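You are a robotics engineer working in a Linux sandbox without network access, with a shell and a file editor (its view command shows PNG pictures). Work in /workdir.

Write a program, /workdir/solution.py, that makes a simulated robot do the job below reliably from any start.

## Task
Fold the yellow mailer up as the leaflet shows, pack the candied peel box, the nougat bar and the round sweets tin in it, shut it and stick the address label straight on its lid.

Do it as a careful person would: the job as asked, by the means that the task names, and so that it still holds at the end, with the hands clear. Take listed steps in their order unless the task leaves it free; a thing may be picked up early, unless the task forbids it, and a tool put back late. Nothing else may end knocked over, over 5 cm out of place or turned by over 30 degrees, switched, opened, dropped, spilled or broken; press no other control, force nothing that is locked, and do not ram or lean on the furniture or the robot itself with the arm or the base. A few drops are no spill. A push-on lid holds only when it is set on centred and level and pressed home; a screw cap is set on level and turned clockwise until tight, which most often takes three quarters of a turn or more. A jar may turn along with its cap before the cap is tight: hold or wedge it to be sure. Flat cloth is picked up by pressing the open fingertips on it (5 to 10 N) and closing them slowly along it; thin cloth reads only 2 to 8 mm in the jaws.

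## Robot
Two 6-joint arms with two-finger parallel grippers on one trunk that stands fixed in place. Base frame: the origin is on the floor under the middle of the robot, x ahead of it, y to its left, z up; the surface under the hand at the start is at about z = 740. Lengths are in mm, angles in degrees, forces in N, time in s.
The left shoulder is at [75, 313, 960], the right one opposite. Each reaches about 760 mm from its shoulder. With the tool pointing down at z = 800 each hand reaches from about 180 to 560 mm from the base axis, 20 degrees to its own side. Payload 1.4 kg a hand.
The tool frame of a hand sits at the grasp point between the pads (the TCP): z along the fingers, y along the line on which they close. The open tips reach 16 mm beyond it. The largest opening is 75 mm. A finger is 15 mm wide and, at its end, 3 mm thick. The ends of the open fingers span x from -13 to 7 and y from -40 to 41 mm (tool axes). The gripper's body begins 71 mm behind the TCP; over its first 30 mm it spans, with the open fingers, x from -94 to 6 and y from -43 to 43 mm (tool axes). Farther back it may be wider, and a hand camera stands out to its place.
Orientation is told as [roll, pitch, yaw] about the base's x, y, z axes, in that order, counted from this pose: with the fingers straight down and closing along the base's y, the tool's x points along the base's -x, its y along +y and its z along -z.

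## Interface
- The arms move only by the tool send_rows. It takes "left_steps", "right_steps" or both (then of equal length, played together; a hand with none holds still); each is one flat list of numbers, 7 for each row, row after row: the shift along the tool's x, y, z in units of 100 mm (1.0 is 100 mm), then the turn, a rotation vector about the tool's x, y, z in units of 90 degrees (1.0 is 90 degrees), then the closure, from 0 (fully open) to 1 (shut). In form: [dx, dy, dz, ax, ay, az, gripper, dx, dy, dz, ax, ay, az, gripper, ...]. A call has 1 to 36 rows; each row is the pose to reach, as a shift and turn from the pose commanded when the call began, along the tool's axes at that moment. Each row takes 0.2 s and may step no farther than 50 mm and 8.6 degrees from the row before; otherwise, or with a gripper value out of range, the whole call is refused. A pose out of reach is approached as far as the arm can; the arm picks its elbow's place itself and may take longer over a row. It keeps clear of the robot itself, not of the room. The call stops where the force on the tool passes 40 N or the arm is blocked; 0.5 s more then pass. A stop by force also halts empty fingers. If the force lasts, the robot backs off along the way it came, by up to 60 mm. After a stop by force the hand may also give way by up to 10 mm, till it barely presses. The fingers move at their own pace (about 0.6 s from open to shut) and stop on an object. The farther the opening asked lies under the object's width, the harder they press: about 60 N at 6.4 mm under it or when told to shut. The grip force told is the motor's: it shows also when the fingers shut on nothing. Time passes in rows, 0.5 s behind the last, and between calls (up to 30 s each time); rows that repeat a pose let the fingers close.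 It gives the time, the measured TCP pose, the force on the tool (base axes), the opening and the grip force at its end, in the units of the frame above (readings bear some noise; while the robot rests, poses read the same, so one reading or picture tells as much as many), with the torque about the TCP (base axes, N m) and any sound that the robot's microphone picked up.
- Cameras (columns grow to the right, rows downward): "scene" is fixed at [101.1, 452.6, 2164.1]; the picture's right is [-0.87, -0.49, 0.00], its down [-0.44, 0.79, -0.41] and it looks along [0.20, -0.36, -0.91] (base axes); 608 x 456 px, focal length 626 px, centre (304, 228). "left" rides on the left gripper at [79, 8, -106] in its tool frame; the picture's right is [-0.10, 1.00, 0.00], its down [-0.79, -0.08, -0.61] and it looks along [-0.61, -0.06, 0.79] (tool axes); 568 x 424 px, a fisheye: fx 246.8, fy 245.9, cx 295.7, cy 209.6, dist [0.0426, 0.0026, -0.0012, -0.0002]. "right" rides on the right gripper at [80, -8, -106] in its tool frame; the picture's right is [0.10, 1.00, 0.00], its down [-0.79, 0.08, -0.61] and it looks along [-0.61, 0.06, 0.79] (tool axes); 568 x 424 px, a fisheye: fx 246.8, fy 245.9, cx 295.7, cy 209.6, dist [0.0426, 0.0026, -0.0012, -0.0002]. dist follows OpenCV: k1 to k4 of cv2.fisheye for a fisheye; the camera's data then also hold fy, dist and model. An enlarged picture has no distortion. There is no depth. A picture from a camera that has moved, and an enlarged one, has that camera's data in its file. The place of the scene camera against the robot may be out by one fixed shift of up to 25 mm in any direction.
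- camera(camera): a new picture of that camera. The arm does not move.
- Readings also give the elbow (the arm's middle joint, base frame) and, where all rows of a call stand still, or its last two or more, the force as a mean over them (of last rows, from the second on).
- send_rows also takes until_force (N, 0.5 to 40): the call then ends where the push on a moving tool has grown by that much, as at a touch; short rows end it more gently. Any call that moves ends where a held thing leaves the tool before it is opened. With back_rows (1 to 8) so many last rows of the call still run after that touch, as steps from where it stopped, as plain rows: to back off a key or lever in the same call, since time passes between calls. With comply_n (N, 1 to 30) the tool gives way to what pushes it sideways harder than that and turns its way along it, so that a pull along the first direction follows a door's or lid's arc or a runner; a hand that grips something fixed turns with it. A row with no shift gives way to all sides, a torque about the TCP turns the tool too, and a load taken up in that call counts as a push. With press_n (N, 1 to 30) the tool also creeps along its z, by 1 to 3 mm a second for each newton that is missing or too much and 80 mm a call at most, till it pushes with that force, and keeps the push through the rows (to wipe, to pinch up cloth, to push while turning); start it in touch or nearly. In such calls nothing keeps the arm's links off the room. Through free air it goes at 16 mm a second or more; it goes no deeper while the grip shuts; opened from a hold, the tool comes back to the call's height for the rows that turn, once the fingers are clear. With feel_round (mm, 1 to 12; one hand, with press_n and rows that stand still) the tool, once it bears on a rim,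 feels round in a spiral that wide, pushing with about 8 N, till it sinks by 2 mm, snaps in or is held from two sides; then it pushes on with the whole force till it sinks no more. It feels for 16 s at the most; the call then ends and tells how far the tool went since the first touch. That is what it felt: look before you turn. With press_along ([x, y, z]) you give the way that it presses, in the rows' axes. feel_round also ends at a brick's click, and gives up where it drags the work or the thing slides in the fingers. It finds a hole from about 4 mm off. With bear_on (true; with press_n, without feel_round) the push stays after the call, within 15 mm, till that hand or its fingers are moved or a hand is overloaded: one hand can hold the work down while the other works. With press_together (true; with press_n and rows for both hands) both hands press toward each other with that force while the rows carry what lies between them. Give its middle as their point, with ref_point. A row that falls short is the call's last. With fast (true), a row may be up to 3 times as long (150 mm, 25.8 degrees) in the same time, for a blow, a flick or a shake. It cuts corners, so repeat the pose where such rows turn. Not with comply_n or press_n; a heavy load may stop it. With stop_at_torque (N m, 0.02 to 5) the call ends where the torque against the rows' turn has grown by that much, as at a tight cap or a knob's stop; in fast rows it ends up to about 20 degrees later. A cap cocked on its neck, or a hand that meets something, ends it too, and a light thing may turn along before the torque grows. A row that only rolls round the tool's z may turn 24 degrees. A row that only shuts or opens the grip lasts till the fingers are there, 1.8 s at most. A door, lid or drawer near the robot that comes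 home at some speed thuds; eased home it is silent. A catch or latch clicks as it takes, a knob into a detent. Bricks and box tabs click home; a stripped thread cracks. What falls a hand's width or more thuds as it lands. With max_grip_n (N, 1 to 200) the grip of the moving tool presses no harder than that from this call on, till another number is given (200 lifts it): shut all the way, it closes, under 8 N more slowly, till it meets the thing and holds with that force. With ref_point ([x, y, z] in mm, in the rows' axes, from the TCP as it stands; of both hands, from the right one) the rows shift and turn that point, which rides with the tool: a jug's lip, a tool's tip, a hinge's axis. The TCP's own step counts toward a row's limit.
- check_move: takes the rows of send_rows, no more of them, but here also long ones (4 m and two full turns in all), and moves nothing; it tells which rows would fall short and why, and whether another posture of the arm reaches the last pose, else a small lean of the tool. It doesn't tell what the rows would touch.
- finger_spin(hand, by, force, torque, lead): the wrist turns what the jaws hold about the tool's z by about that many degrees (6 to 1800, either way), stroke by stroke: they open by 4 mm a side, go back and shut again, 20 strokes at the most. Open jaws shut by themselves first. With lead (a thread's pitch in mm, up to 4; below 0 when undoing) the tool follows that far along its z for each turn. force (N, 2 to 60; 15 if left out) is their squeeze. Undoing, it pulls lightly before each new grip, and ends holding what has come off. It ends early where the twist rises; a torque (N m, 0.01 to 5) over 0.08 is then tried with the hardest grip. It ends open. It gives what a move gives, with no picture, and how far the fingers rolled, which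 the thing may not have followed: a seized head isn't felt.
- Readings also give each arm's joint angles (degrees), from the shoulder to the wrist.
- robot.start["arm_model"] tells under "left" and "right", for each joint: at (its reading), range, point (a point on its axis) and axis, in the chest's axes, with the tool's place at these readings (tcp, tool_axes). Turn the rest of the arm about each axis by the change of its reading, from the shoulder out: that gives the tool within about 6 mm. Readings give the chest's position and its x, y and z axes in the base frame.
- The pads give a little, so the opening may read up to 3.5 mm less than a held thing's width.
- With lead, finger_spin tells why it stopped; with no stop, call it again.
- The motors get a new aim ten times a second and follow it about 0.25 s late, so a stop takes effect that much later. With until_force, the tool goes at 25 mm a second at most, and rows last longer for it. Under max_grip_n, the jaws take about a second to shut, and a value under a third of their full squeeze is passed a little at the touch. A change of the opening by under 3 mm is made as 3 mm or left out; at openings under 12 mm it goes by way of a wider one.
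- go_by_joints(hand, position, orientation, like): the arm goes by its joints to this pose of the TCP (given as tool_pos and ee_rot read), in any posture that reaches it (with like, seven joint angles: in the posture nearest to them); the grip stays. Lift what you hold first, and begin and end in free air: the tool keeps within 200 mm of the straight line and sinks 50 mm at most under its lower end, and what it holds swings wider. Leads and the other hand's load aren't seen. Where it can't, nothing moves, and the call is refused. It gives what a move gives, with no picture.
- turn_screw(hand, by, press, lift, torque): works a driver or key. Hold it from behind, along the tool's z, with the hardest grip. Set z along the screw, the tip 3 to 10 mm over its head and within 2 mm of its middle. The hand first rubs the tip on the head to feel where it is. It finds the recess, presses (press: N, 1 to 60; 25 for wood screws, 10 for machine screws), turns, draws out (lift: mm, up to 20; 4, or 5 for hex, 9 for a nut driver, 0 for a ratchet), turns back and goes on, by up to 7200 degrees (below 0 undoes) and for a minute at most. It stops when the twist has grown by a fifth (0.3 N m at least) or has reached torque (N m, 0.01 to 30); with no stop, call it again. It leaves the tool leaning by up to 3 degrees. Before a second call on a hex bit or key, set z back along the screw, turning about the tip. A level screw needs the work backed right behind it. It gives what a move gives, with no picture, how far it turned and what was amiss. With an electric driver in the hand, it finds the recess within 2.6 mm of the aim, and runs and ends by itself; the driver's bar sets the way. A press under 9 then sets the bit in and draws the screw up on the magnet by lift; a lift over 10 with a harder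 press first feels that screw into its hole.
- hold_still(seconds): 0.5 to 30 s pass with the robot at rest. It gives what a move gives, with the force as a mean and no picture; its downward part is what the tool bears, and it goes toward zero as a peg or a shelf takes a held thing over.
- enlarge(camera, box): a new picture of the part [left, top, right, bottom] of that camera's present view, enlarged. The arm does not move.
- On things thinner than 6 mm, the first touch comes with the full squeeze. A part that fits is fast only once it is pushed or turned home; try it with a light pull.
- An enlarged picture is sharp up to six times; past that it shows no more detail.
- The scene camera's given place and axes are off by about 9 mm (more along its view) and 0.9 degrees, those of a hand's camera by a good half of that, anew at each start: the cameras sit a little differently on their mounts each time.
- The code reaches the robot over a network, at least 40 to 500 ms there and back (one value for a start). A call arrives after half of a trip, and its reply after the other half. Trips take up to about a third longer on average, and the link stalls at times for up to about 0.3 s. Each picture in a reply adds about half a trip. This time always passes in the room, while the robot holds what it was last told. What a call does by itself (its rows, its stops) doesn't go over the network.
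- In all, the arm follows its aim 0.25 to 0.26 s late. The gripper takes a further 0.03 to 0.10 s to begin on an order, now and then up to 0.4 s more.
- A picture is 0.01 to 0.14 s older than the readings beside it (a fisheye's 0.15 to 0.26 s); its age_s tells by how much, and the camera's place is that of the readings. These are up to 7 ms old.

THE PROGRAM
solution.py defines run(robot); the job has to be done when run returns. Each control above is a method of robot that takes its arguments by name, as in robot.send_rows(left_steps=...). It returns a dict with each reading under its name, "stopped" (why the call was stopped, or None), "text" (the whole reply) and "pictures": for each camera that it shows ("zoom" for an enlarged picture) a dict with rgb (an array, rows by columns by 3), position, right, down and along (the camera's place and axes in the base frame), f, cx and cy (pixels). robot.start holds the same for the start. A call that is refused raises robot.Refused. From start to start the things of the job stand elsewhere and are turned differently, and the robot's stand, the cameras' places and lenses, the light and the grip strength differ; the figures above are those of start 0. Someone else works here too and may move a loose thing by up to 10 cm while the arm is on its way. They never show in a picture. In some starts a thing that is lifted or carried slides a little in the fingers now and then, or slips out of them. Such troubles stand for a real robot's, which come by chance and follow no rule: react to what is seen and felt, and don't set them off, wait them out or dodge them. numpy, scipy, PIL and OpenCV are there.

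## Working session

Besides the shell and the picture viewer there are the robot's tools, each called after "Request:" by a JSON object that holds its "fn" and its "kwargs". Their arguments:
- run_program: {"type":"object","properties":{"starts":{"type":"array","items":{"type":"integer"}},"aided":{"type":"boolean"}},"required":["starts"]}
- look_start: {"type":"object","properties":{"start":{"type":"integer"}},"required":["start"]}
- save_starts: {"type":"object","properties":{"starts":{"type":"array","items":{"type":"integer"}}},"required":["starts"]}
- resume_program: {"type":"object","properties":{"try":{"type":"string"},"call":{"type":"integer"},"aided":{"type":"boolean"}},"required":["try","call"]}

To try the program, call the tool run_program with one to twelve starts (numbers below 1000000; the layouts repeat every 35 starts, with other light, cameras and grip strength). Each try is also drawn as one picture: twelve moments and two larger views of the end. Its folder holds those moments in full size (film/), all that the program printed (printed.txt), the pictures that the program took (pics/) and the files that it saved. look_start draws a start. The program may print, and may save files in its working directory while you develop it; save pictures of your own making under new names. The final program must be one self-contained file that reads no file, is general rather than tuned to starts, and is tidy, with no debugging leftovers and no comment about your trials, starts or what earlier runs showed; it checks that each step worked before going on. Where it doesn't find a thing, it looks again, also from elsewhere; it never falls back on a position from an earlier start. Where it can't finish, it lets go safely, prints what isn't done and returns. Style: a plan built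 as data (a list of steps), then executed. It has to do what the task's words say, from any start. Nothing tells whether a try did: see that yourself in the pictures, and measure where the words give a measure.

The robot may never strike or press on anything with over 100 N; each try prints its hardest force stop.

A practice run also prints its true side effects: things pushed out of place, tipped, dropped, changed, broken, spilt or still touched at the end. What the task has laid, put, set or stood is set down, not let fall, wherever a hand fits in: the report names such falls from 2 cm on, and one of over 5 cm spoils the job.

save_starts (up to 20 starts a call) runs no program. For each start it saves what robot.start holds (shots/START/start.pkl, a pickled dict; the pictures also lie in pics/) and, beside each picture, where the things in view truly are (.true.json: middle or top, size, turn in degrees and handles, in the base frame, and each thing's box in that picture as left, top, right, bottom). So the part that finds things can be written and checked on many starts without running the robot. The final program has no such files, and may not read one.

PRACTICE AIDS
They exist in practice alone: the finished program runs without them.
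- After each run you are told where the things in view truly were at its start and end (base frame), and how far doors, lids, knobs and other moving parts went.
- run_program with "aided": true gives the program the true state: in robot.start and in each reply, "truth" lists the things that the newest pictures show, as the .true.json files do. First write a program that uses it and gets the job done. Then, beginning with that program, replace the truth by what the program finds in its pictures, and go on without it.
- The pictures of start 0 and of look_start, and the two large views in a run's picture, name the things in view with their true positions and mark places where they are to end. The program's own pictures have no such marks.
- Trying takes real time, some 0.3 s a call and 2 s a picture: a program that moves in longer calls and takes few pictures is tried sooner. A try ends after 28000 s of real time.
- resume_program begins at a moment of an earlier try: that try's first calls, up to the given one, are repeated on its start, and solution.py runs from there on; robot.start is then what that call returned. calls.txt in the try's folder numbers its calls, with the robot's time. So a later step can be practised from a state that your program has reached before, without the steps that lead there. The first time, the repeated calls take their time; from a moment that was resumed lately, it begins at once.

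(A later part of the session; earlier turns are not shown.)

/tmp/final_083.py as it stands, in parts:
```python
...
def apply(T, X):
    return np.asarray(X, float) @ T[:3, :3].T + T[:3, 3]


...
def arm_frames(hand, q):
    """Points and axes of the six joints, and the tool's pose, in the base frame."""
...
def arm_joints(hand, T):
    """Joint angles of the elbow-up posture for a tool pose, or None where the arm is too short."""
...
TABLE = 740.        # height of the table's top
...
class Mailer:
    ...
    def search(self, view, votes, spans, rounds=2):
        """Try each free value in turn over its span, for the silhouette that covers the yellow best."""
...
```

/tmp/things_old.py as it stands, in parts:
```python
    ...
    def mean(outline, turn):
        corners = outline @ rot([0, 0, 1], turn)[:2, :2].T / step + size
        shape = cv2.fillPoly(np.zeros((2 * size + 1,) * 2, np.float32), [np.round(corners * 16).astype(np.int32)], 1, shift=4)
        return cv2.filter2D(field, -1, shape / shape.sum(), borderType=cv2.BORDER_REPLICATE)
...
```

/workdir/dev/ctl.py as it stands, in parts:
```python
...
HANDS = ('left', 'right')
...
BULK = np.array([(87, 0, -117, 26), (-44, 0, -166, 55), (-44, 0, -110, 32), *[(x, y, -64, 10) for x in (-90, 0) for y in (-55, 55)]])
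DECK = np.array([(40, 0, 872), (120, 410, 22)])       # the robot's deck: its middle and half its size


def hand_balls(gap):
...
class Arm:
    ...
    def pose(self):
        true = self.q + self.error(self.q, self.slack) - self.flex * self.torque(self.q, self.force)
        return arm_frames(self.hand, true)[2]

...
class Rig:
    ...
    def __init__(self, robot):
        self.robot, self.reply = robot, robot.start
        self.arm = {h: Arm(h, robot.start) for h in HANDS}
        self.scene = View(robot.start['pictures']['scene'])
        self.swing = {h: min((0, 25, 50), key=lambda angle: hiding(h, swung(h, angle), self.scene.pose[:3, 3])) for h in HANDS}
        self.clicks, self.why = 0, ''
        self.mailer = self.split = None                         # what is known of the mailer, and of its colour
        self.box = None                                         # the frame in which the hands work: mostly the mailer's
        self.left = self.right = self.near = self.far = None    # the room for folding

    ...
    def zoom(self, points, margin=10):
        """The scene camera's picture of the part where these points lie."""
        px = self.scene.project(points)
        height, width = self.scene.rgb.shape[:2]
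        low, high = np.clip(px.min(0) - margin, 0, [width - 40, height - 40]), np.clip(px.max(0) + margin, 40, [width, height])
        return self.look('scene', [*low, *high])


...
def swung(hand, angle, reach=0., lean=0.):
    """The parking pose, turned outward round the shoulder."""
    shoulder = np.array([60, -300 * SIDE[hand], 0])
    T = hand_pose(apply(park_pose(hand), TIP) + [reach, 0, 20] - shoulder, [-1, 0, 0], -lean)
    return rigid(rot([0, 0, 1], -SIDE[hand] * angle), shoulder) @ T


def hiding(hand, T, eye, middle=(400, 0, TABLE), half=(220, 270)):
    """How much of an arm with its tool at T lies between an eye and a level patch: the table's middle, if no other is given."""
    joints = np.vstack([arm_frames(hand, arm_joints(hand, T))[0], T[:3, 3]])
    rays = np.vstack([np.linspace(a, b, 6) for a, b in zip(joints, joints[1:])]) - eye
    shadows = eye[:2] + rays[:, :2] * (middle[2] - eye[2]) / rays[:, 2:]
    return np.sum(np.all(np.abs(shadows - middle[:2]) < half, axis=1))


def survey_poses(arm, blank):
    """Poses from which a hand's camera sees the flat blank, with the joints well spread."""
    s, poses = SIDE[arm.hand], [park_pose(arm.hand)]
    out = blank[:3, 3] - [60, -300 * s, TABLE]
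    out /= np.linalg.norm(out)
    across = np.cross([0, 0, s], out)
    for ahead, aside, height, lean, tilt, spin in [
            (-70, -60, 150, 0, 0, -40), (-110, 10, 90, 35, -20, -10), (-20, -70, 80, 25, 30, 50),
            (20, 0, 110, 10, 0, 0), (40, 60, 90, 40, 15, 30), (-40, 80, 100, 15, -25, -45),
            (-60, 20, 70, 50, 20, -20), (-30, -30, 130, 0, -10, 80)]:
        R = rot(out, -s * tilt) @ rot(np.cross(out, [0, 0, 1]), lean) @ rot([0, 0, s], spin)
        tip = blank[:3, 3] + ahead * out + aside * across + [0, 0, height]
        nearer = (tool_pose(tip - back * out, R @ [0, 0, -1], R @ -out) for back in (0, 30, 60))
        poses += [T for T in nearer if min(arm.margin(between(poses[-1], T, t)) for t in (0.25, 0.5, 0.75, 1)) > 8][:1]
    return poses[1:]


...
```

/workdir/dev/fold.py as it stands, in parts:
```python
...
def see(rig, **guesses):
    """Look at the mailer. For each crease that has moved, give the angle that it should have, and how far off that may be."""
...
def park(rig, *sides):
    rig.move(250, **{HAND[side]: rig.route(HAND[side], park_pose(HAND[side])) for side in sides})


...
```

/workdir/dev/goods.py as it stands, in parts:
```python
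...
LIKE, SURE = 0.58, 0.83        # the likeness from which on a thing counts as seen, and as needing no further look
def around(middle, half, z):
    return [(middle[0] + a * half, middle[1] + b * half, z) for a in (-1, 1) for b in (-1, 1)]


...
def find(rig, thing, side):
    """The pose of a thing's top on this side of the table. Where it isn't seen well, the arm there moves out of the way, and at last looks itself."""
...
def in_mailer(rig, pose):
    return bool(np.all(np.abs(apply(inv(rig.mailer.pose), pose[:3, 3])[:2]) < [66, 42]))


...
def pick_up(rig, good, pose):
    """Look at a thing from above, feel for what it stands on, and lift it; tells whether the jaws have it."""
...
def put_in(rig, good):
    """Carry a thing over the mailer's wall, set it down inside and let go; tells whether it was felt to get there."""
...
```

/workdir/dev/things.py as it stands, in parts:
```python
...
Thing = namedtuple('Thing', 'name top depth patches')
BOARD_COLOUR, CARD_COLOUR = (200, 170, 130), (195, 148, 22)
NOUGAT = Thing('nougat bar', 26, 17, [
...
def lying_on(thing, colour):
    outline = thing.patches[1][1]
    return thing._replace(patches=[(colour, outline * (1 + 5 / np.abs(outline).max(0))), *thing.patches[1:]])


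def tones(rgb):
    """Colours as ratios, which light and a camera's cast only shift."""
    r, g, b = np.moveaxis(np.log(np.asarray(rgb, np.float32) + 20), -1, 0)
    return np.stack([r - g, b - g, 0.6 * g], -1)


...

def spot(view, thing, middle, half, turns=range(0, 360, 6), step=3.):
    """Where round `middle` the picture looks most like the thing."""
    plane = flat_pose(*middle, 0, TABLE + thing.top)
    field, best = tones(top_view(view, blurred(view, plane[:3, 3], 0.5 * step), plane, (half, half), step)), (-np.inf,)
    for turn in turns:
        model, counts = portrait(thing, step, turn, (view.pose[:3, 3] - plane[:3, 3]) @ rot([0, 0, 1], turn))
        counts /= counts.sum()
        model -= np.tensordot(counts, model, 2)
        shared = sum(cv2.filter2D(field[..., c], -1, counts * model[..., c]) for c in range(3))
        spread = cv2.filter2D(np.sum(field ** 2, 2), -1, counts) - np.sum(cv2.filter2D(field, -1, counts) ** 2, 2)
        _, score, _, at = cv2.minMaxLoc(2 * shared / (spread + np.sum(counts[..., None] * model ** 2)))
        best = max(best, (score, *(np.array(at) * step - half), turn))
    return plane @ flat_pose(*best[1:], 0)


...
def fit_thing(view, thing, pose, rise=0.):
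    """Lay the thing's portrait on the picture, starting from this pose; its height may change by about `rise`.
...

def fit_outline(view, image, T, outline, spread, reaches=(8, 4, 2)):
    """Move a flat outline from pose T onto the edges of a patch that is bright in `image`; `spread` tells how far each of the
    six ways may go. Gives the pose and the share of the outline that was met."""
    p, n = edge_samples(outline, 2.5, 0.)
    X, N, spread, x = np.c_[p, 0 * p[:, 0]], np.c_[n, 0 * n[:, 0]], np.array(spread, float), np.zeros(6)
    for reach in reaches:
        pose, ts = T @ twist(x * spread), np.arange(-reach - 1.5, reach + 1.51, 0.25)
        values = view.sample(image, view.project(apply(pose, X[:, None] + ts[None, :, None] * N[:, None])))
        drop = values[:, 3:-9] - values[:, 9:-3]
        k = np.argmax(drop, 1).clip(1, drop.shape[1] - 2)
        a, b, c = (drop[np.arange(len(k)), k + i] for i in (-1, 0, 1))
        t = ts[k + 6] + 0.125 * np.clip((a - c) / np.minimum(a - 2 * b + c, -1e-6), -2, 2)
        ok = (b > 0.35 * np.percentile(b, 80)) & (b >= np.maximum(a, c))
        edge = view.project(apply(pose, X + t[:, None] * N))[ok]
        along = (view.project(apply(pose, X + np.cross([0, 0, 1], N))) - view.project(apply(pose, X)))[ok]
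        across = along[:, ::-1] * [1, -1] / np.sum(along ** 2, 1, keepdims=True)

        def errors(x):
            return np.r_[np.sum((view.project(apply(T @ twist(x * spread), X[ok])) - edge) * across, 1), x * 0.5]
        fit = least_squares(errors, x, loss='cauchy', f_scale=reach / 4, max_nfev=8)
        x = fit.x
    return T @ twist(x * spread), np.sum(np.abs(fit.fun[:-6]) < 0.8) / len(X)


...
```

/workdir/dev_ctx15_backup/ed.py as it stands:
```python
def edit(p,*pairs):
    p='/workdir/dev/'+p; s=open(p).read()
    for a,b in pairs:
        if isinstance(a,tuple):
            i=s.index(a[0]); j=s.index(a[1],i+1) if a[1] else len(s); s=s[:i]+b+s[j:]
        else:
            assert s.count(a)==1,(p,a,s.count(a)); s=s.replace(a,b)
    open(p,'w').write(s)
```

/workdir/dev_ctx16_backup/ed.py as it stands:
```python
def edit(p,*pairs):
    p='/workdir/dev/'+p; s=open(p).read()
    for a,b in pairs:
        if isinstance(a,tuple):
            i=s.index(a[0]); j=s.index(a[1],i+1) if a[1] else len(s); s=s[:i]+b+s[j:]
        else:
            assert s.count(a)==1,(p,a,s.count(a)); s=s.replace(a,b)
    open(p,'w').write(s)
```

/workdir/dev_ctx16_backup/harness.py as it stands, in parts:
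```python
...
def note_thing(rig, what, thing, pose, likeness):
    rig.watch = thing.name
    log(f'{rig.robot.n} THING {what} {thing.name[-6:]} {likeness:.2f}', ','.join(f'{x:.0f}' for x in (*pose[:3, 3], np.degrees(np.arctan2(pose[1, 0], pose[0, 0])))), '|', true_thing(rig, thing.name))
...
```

View /workdir/pics/t.png

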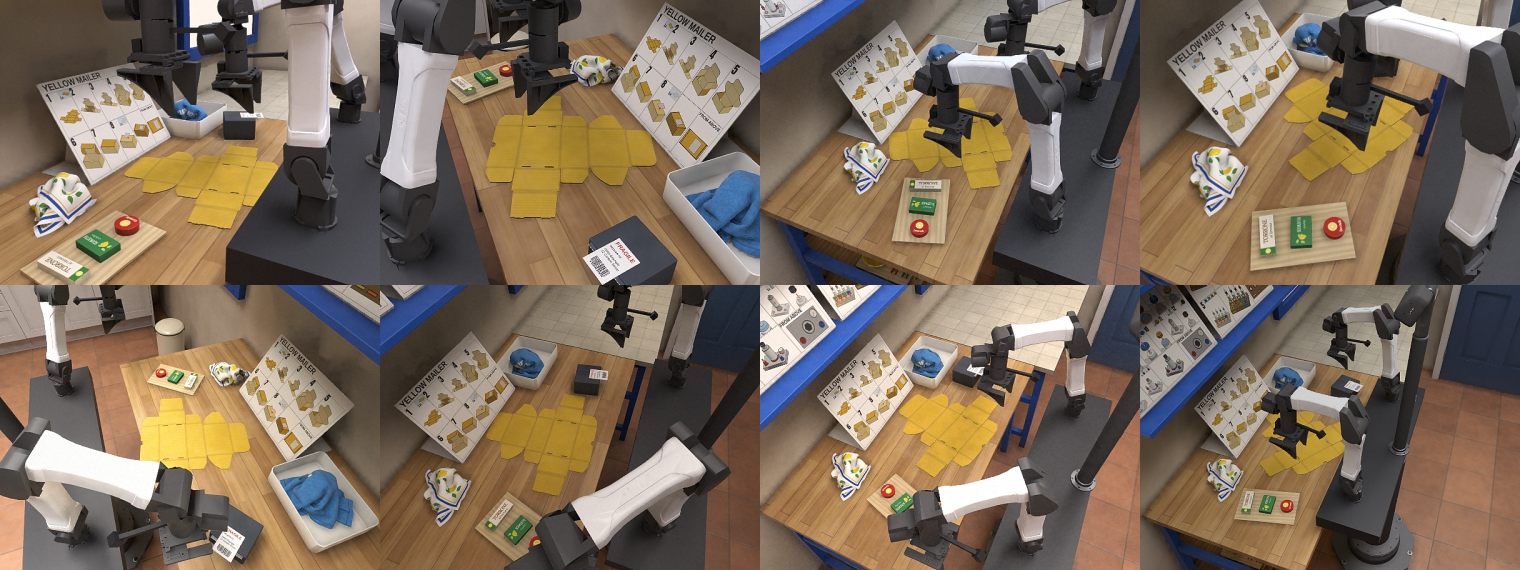

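```bash
cd /workdir/dev && python3 - <<'E'
from ed import edit
edit('ctl.py',
(('def hiding(','\n\ndef survey_poses'),'''def hiding(hand, T, eye, points=MIDDLE):
    """The share of these points that an arm with its tool at T hides from an eye."""
    joints = np.vstack([arm_frames(hand, arm_joints(hand, T))[0], T[:3, 3]])
    links = np.vstack([np.linspace(a, b, 6) for a, b in zip(joints, joints[1:])])
    balls, radii = np.vstack([links, apply(T, BULK[:, :3])]) - eye, np.r_[np.full(len(links), 42), BULK[:, 3]]
    rays = (points - eye) / np.linalg.norm(points - eye, axis=1, keepdims=True)
    return np.mean(np.any(np.linalg.norm(np.cross(rays[:, None], balls), axis=2) < radii, axis=1))
'''),
('''its middle and half its size
''','''its middle and half its size
MIDDLE = np.array([(x, y, TABLE) for x in range(240, 600, 40) for y in range(-200, 240, 40)])      # of the table
'''),
('''min((0, 25, 50), key=lambda angle: hiding(h, swung(h, angle), self.scene.pose[:3, 3]))''','''min((0, 25, 50, 75), key=lambda a: hiding(h, swung(h, a), self.scene.pose[:3, 3]) + a / 4000)'''))
E
python3 - <<'E'
import sys,glob,json,re; sys.path.insert(0,'/workdir/dev')
from ctl import *
import importlib.util
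sp=importlib.util.spec_from_file_location('old','/tmp/final_083.py'); old=importlib.util.module_from_spec(sp); sp.loader.exec_module(old)
D={}
for f in glob.glob('/workdir/runs/*/pics/000_scene.json')+glob.glob('/workdir/shots/*/pics/*scene.json'):
    s=int(re.search(r'(?:start|shots/)(\d+)',f)[1]); D[s]=np.array(json.load(open(f))['position'])
from collections import Counter
C=Counter()
for s,eye in sorted(D.items()):
    o=tuple(min((0,25,50),key=lambda a: old.hiding(h,swung(h,a),eye)) for h in HANDS)
    n=tuple(min((0,25,50,75),key=lambda a: hiding(h,swung(h,a),eye)+a/4000) for h in HANDS)
    C[o,n]+=1
    if s in (28,123,115,51,135,148,149,162,39): print(s,o,n,[[round(hiding(h,swung(h,a),eye),2) for a in (0,25,50,75)] for h in HANDS][int(eye[1]<0)])
print(C)
E
```

```text
28 (50, 0) (75, 0) [np.float64(0.25), np.float64(0.64), np.float64(0.19), np.float64(0.0)]
39 (0, 0) (0, 0) [np.float64(0.0), np.float64(0.0), np.float64(0.0), np.float64(0.0)]
51 (50, 0) (75, 0) [np.float64(0.57), np.float64(0.34), np.float64(0.09), np.float64(0.0)]
115 (50, 0) (50, 0) [np.float64(0.73), np.float64(0.37), np.float64(0.0), np.float64(0.0)]
123 (0, 50) (0, 50) [np.float64(0.64), np.float64(0.62), np.float64(0.0), np.float64(0.0)]
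135 (25, 0) (25, 0) [np.float64(0.56), np.float64(0.0), np.float64(0.0), np.float64(0.0)]
148 (0, 25) (0, 25) [np.float64(0.08), np.float64(0.0), np.float64(0.0), np.float64(0.0)]
149 (25, 0) (25, 0) [np.float64(0.13), np.float64(0.0), np.float64(0.0), np.float64(0.0)]
162 (25, 0) (25, 0) [np.float64(0.15), np.float64(0.0), np.float64(0.0), np.float64(0.0)]
Counter({((0, 0), (0, 0)): 126, ((25, 0), (25, 0)): 3, ((50, 0), (75, 0)): 2, ((50, 0), (50, 0)): 1, ((0, 50), (0, 50)): 1, ((0, 25), (0, 25)): 1})
```

```bash
cd /workdir/dev && python3 - <<'E'
from ed import edit
edit('things.py',
('''BOARD_COLOUR, CARD_COLOUR = (200, 170, 130), (195, 148, 22)''','''BOARD_COLOUR, TABLE_COLOUR, CARD_COLOUR = (200, 170, 130), (172, 126, 82), (195, 148, 22)'''),
('''def tones(rgb):''','''def fallen(thing):
    """How else a thing may look after it has slipped out of the hand: on the table, face up or face down."""
    ground, outline, *prints = thing.patches
    return [thing._replace(top=thing.depth + 2, patches=[(TABLE_COLOUR, ground[1]), outline, *shown])
            for shown in (prints, [])]


def tones(rgb):'''),
('''def fit_outline(''','''def recognise(view, looks, middle, half, turns=range(0, 360, 6), rise=0.):
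    """The pose and likeness of that one of a thing's looks which is best seen round `middle`."""
    fits = [fit_thing(view, thing, spot(view, thing, middle, half, turns), rise) for thing in looks]
    return max(fits, key=lambda fit: fit[1])


def fit_outline('''),
('''def spot(view, thing, middle, half, turns=range(0, 360, 6), step=3.):''','''def spot(view, thing, middle, half, turns, step=3.):'''))
edit('ctl.py',
('''        self.clicks, self.why = 0, \'\'''','''        self.clicks, self.why, self.slipped = 0, '', set()'''))
edit('goods.py',
(('def look_closely(','def find('),'''def looks(rig, thing):
    return [thing, *fallen(thing)] if thing.name in rig.slipped else [thing]


def look_closely(rig, thing, pose):
    half = max(np.abs(thing.patches[0][1]).max(), 75) + 15
    view = rig.zoom(around(pose[:2, 3], half, pose[2, 3]))
    return max((fit_thing(view, look, pose) for look in looks(rig, thing)), key=lambda fit: fit[1])


'''),
('''        pose, likeness = fit_thing(view, thing, spot(view, thing, middle, 350))
''','''        pose, likeness = recognise(view, looks(rig, thing), middle, 350)
'''),
('''view.pose[:3, 3], pose[:3, 3], 35):''','''view.pose[:3, 3], pose[None, :3, 3]):'''),
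('''    pose, likeness = fit_thing(view, thing, spot(view, thing, pose[:2, 3], 90, range(yaw - 12, yaw + 13, 6)), 6)
''','''    pose, likeness = recognise(view, looks(rig, thing), pose[:2, 3], 90, range(yaw - 12, yaw + 13, 6), 6)
'''),
(('def pack(',None),'''def pack(rig, good):
    pose = find(rig, good.thing, -1)
    if in_mailer(rig, pose):
        return True
    if not pick_up(rig, good, pose):
        return False
    arrived = put_in(rig, good)
    if not arrived:
        rig.slipped.add(good.thing.name)
    park(rig, -1)
    see(rig)
    thing = lying_on(good.thing, CARD_COLOUR)._replace(top=good.place[2, 3] + good.thing.depth)
    pose, likeness = recognise(rig.zoom(around(rig.box[:2, 3], 100, TABLE + 20)), [thing], rig.box[:2, 3], 100)
    note_thing(rig, 'packed', thing, pose, likeness)
    return in_mailer(rig, pose) if likeness > LIKE - 0.15 else arrived
'''))
edit('label.py',
('''    label, likeness = fit_thing(view, thing, spot(view, thing, rig.box[:2, 3], 115))''','''    label, likeness = recognise(view, [thing], rig.box[:2, 3], 115)'''))
E
grep -n "spot(" *.py | grep -v "^things\|^goods" | cut -c1-150; grep -h "THING packed" ../runs/08[02]*/log.txt | awk '{print $6}' | sort | head -12 | tr '\n' ' '; cat /tmp/sol_full.py; sed -n 60,125p harness.py
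```

```text
0.02 0.51 0.54 0.55 0.55 0.57 0.58 0.59 0.59 0.62 0.63 0.65 import sys; sys.path.insert(0,'/workdir/dev')
from steps import *
from harness import execute
def run(robot):
    execute(robot,Rig,PLAN)
    from kin import apply
    c = np.array(centre); 
    v = rig.zoom(apply(rig.box, [c + [a * half, b * half * .8, 0] for a in (-1, 1) for b in (-1, 1)]), 0)
    ims = [v.rgb] + [cv2.resize(rig.look(h).rgb, (611, 456)) for h in hands]
    im = np.ascontiguousarray(np.hstack(ims)[:, :, ::-1]); cv2.putText(im, f'{rig.robot.n} {name}', (5, 18), 0, .6, (255, 255, 255), 2)
    cv2.imwrite(f'snap_{rig.robot.n:04d}.png', im)
    note(rig, name)
def overlay(rig, name='', hands=()):
    import cv2
    v, m = rig.view, rig.mailer
    im = np.ascontiguousarray(v.rgb[:, :, ::-1]).copy()
    for c in m.corners(m.state, v.pose[:3, 3]): cv2.polylines(im, [np.round(v.project(c) * 16).astype(np.int32)], True, (255, 60, 0), 1, cv2.LINE_AA, 4)
    im = np.hstack([cv2.resize(im, (608, 456))] + [cv2.resize(rig.look(h).rgb[:, :, ::-1], (611, 456)) for h in hands])
    cv2.putText(im, f'{rig.robot.n} {name}', (5, 18), 0, .6, (255, 255, 255), 2)
    cv2.imwrite(f'snap_{rig.robot.n:04d}.png', im)
def seen(rig, name='', pic=True, hands=(), **spans):
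    from mailer import locate
    t = time.process_time(); q = locate(rig, **spans); s = rig.mailer.state
    log(f'{rig.robot.n} SEE {name} {q} {time.process_time()-t:.1f}s', ' '.join(f'{k}={s[k]:.1f}' for k in ['x', 'y', 'yaw', *spans]), '|', angles(rig.robot.truth))
    if pic: overlay(rig, name, hands)
def attach(rig):
    from mailer import Mailer, colour_split
    from kin import apply
    rig.mailer = Mailer(rig.box)
    rig.split = colour_split(rig.zoom(np.vstack(rig.mailer.corners(rig.mailer.state)), 14), rig.mailer); log('split', rig.split)

def note_sight(rig, spans, share):
    s = rig.mailer.state
    log(f'{rig.robot.n} SEE {share:.2f}', ' '.join(f'{k}={s[k]:.0f}' for k in ['x', 'y', 'yaw', *spans]), '|', angles(rig.robot.truth))
    v = rig.view; pickle.dump((dict(rgb=v.rgb, pose=v.pose, f=v.f, centre=v.centre, dist=v.dist), dict(s), spans, rig.split, rig.robot.truth), open(f'see_{rig.robot.n:04d}.pkl', 'wb'))
def true_thing(rig, name):
    return ' '.join(f"{t['centre'][0]:.0f},{t['centre'][1]:.0f},{t['foot_top_z'][0]:.0f}-{t['foot_top_z'][1]:.0f},y{t['yaw']:.0f},t{t['tilt']}" for t in rig.robot.truth or [] if t['name'].endswith(name) and 'foot_top_z' in t)
def note_thing(rig, what, thing, pose, likeness):
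    rig.watch = thing.name
    log(f'{rig.robot.n} THING {what} {thing.name[-6:]} {likeness:.2f}', ','.join(f'{x:.0f}' for x in (*pose[:3, 3], np.degrees(np.arctan2(pose[1, 0], pose[0, 0])))), '|', true_thing(rig, thing.name))
def execute(robot, Rig, PLAN, state=None, stop=99, tries=4, before=None):
    rig = start(robot, Rig, state); rig.__dict__.setdefault('done', 0)
    try:
        if before: before(rig)
        for k in range(rig.done, min(len(PLAN), stop)):
            what, step, *args = PLAN[k]
            import steps; steps.carry_out(rig, step, args, tries)
            rig.done = k + 1; rig.watch = None; save(rig, f'{k} {what}')
        print('all done')
    except Exception as e:
        log('FAILED', rig.done, traceback.format_exc()); print('stopped', rig.done, repr(e)[:100]); save(rig, 'stopped'); import steps; steps.let_go(rig)
    return rig
def find_state(robot, prefix):
    """The saved state of that run which belongs to the moment where this resumed try begins."""
    import re
    best = (9, None)
    for f in glob.glob(f'/workdir/runs/{prefix}*/log.txt'):
        for n, t in re.findall(r'^== .*call (\d+) t=([\d.]+)', open(f).read(), re.M):
            if abs(float(t) - robot.start['time_s']) < 8:
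                old = pickle.load(open(f.replace('log.txt', f'state_{n}.pkl'), 'rb'))
                d = sum(np.abs(np.array(old.reply[h + '_joint angles']) - robot.start[h + '_joint angles']).sum() for h in ('left', 'right')) + abs(float(t) - robot.start['time_s'])
                best = min(best, (d, (f.split('/')[-2], int(n))))
    return best[1]
def note_miss(rig, misses):
    if LOG and max(misses.values()) > 13: log(f'   miss {rig.robot.n}', {h: rig.arm[h].lag.round() for h in misses})
def keep_view(rig, v, name):
    pickle.dump((dict(rgb=v.rgb, pose=v.pose, f=v.f, centre=v.centre, dist=v.dist), dict(rig.mailer.state), {}, rig.split, rig.robot.truth), open(f'view_{rig.robot.n:04d}_{name}.pkl', 'wb'))
```

```bash
cd /workdir/dev && python3 - <<'E'
from ed import edit
edit('ctl.py',('''self.why, self.slipped = 0, '', set()''','''self.why = 0, \'\'
        self.missed = set()                                     # the goods that the hand has missed or lost'''))
edit('goods.py',('rig.slipped else','rig.missed else'),
(('def pack(',None),'''def is_packed(rig, good, arrived):
    """Whether a thing is seen in the mailer; where the walls or other things hide it, what the hand felt decides."""
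    park(rig, -1)
    see(rig)
    top = good.place[2, 3] + good.thing.depth
    inside = [lying_on(look, CARD_COLOUR)._replace(top=top) for look in looks(rig, good.thing)]
    pose, likeness = recognise(rig.zoom(around(rig.box[:2, 3], 100, TABLE + 20)), inside, rig.box[:2, 3], 100)
    note_thing(rig, 'packed', good.thing, pose, likeness)
    return in_mailer(rig, pose) if likeness > LIKE - 0.15 * arrived else arrived


def pack(rig, good):
    pose = find(rig, good.thing, -1)
    if in_mailer(rig, pose):
        return True
    lifted = pick_up(rig, good, pose)
    arrived = lifted and put_in(rig, good)
    if not arrived:
        rig.missed.add(good.thing.name)
    return lifted and is_packed(rig, good, arrived)
'''))
E
grep -n "spot\|fit_thing\|hover_look\|look_closely" dryall.py | cut -c1-200; cd .. && python3 dev/build.py && (seq 0 1 | xargs -P 8 -n 1 python3 dev/dryall.py 2 40 2>&1 | tail -12 | cut -c1-200); cp /tmp/sol_full.py solution.py
```

```text
18:        mod.find=find; mod.locate=locate; mod.spot=lambda v,t,mid,*a: W[t.name] if np.linalg.norm(W[t.name][:2,3]-mid)<5 else flat_pose(*mid,0); mod.fit_thing=lambda v,t,p,*a:(p,1.); mod.holds=lamb
lines 2229 long 0 twice set()
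unused []
unknown set()
1 EXC AttributeError("'Dry' object has no attribute 'missed'") ['pack:150', 'pick_up:90', 'hover_look:73', 'looks:12']
0 EXC AttributeError("'Dry' object has no attribute 'missed'") ['pack:150', 'pick_up:90', 'hover_look:73', 'looks:12']
```

```bash
cd /workdir && sed -i 's/mod.find=find; mod.locate=locate;/mod.find=find; mod.locate=locate; mod.looks=lambda r,t:[t]; mod.recognise=lambda v,L,mid,*a:(W[L[0].name] if np.linalg.norm(W[L[0].name][:2,3]-mid)<5 else flat_pose(*mid,0),1.);/' dev/dryall.py && (seq 0 1 | xargs -P 8 -n 1 python3 dev/dryall.py 2 40 2>&1 | tail -12 | cut -c1-200)
```

```text
1 567 1053s grip Grip(side=1, turn=-30, camera=1, taking=48, laying=36) 0 | [30] feeder=7@take_label:80 mr=8@travel:45
0 609 1069s [4] mr=7@peel:177 | grip Grip(side=1, turn=15, camera=-1, taking=30, laying=36) 28
```

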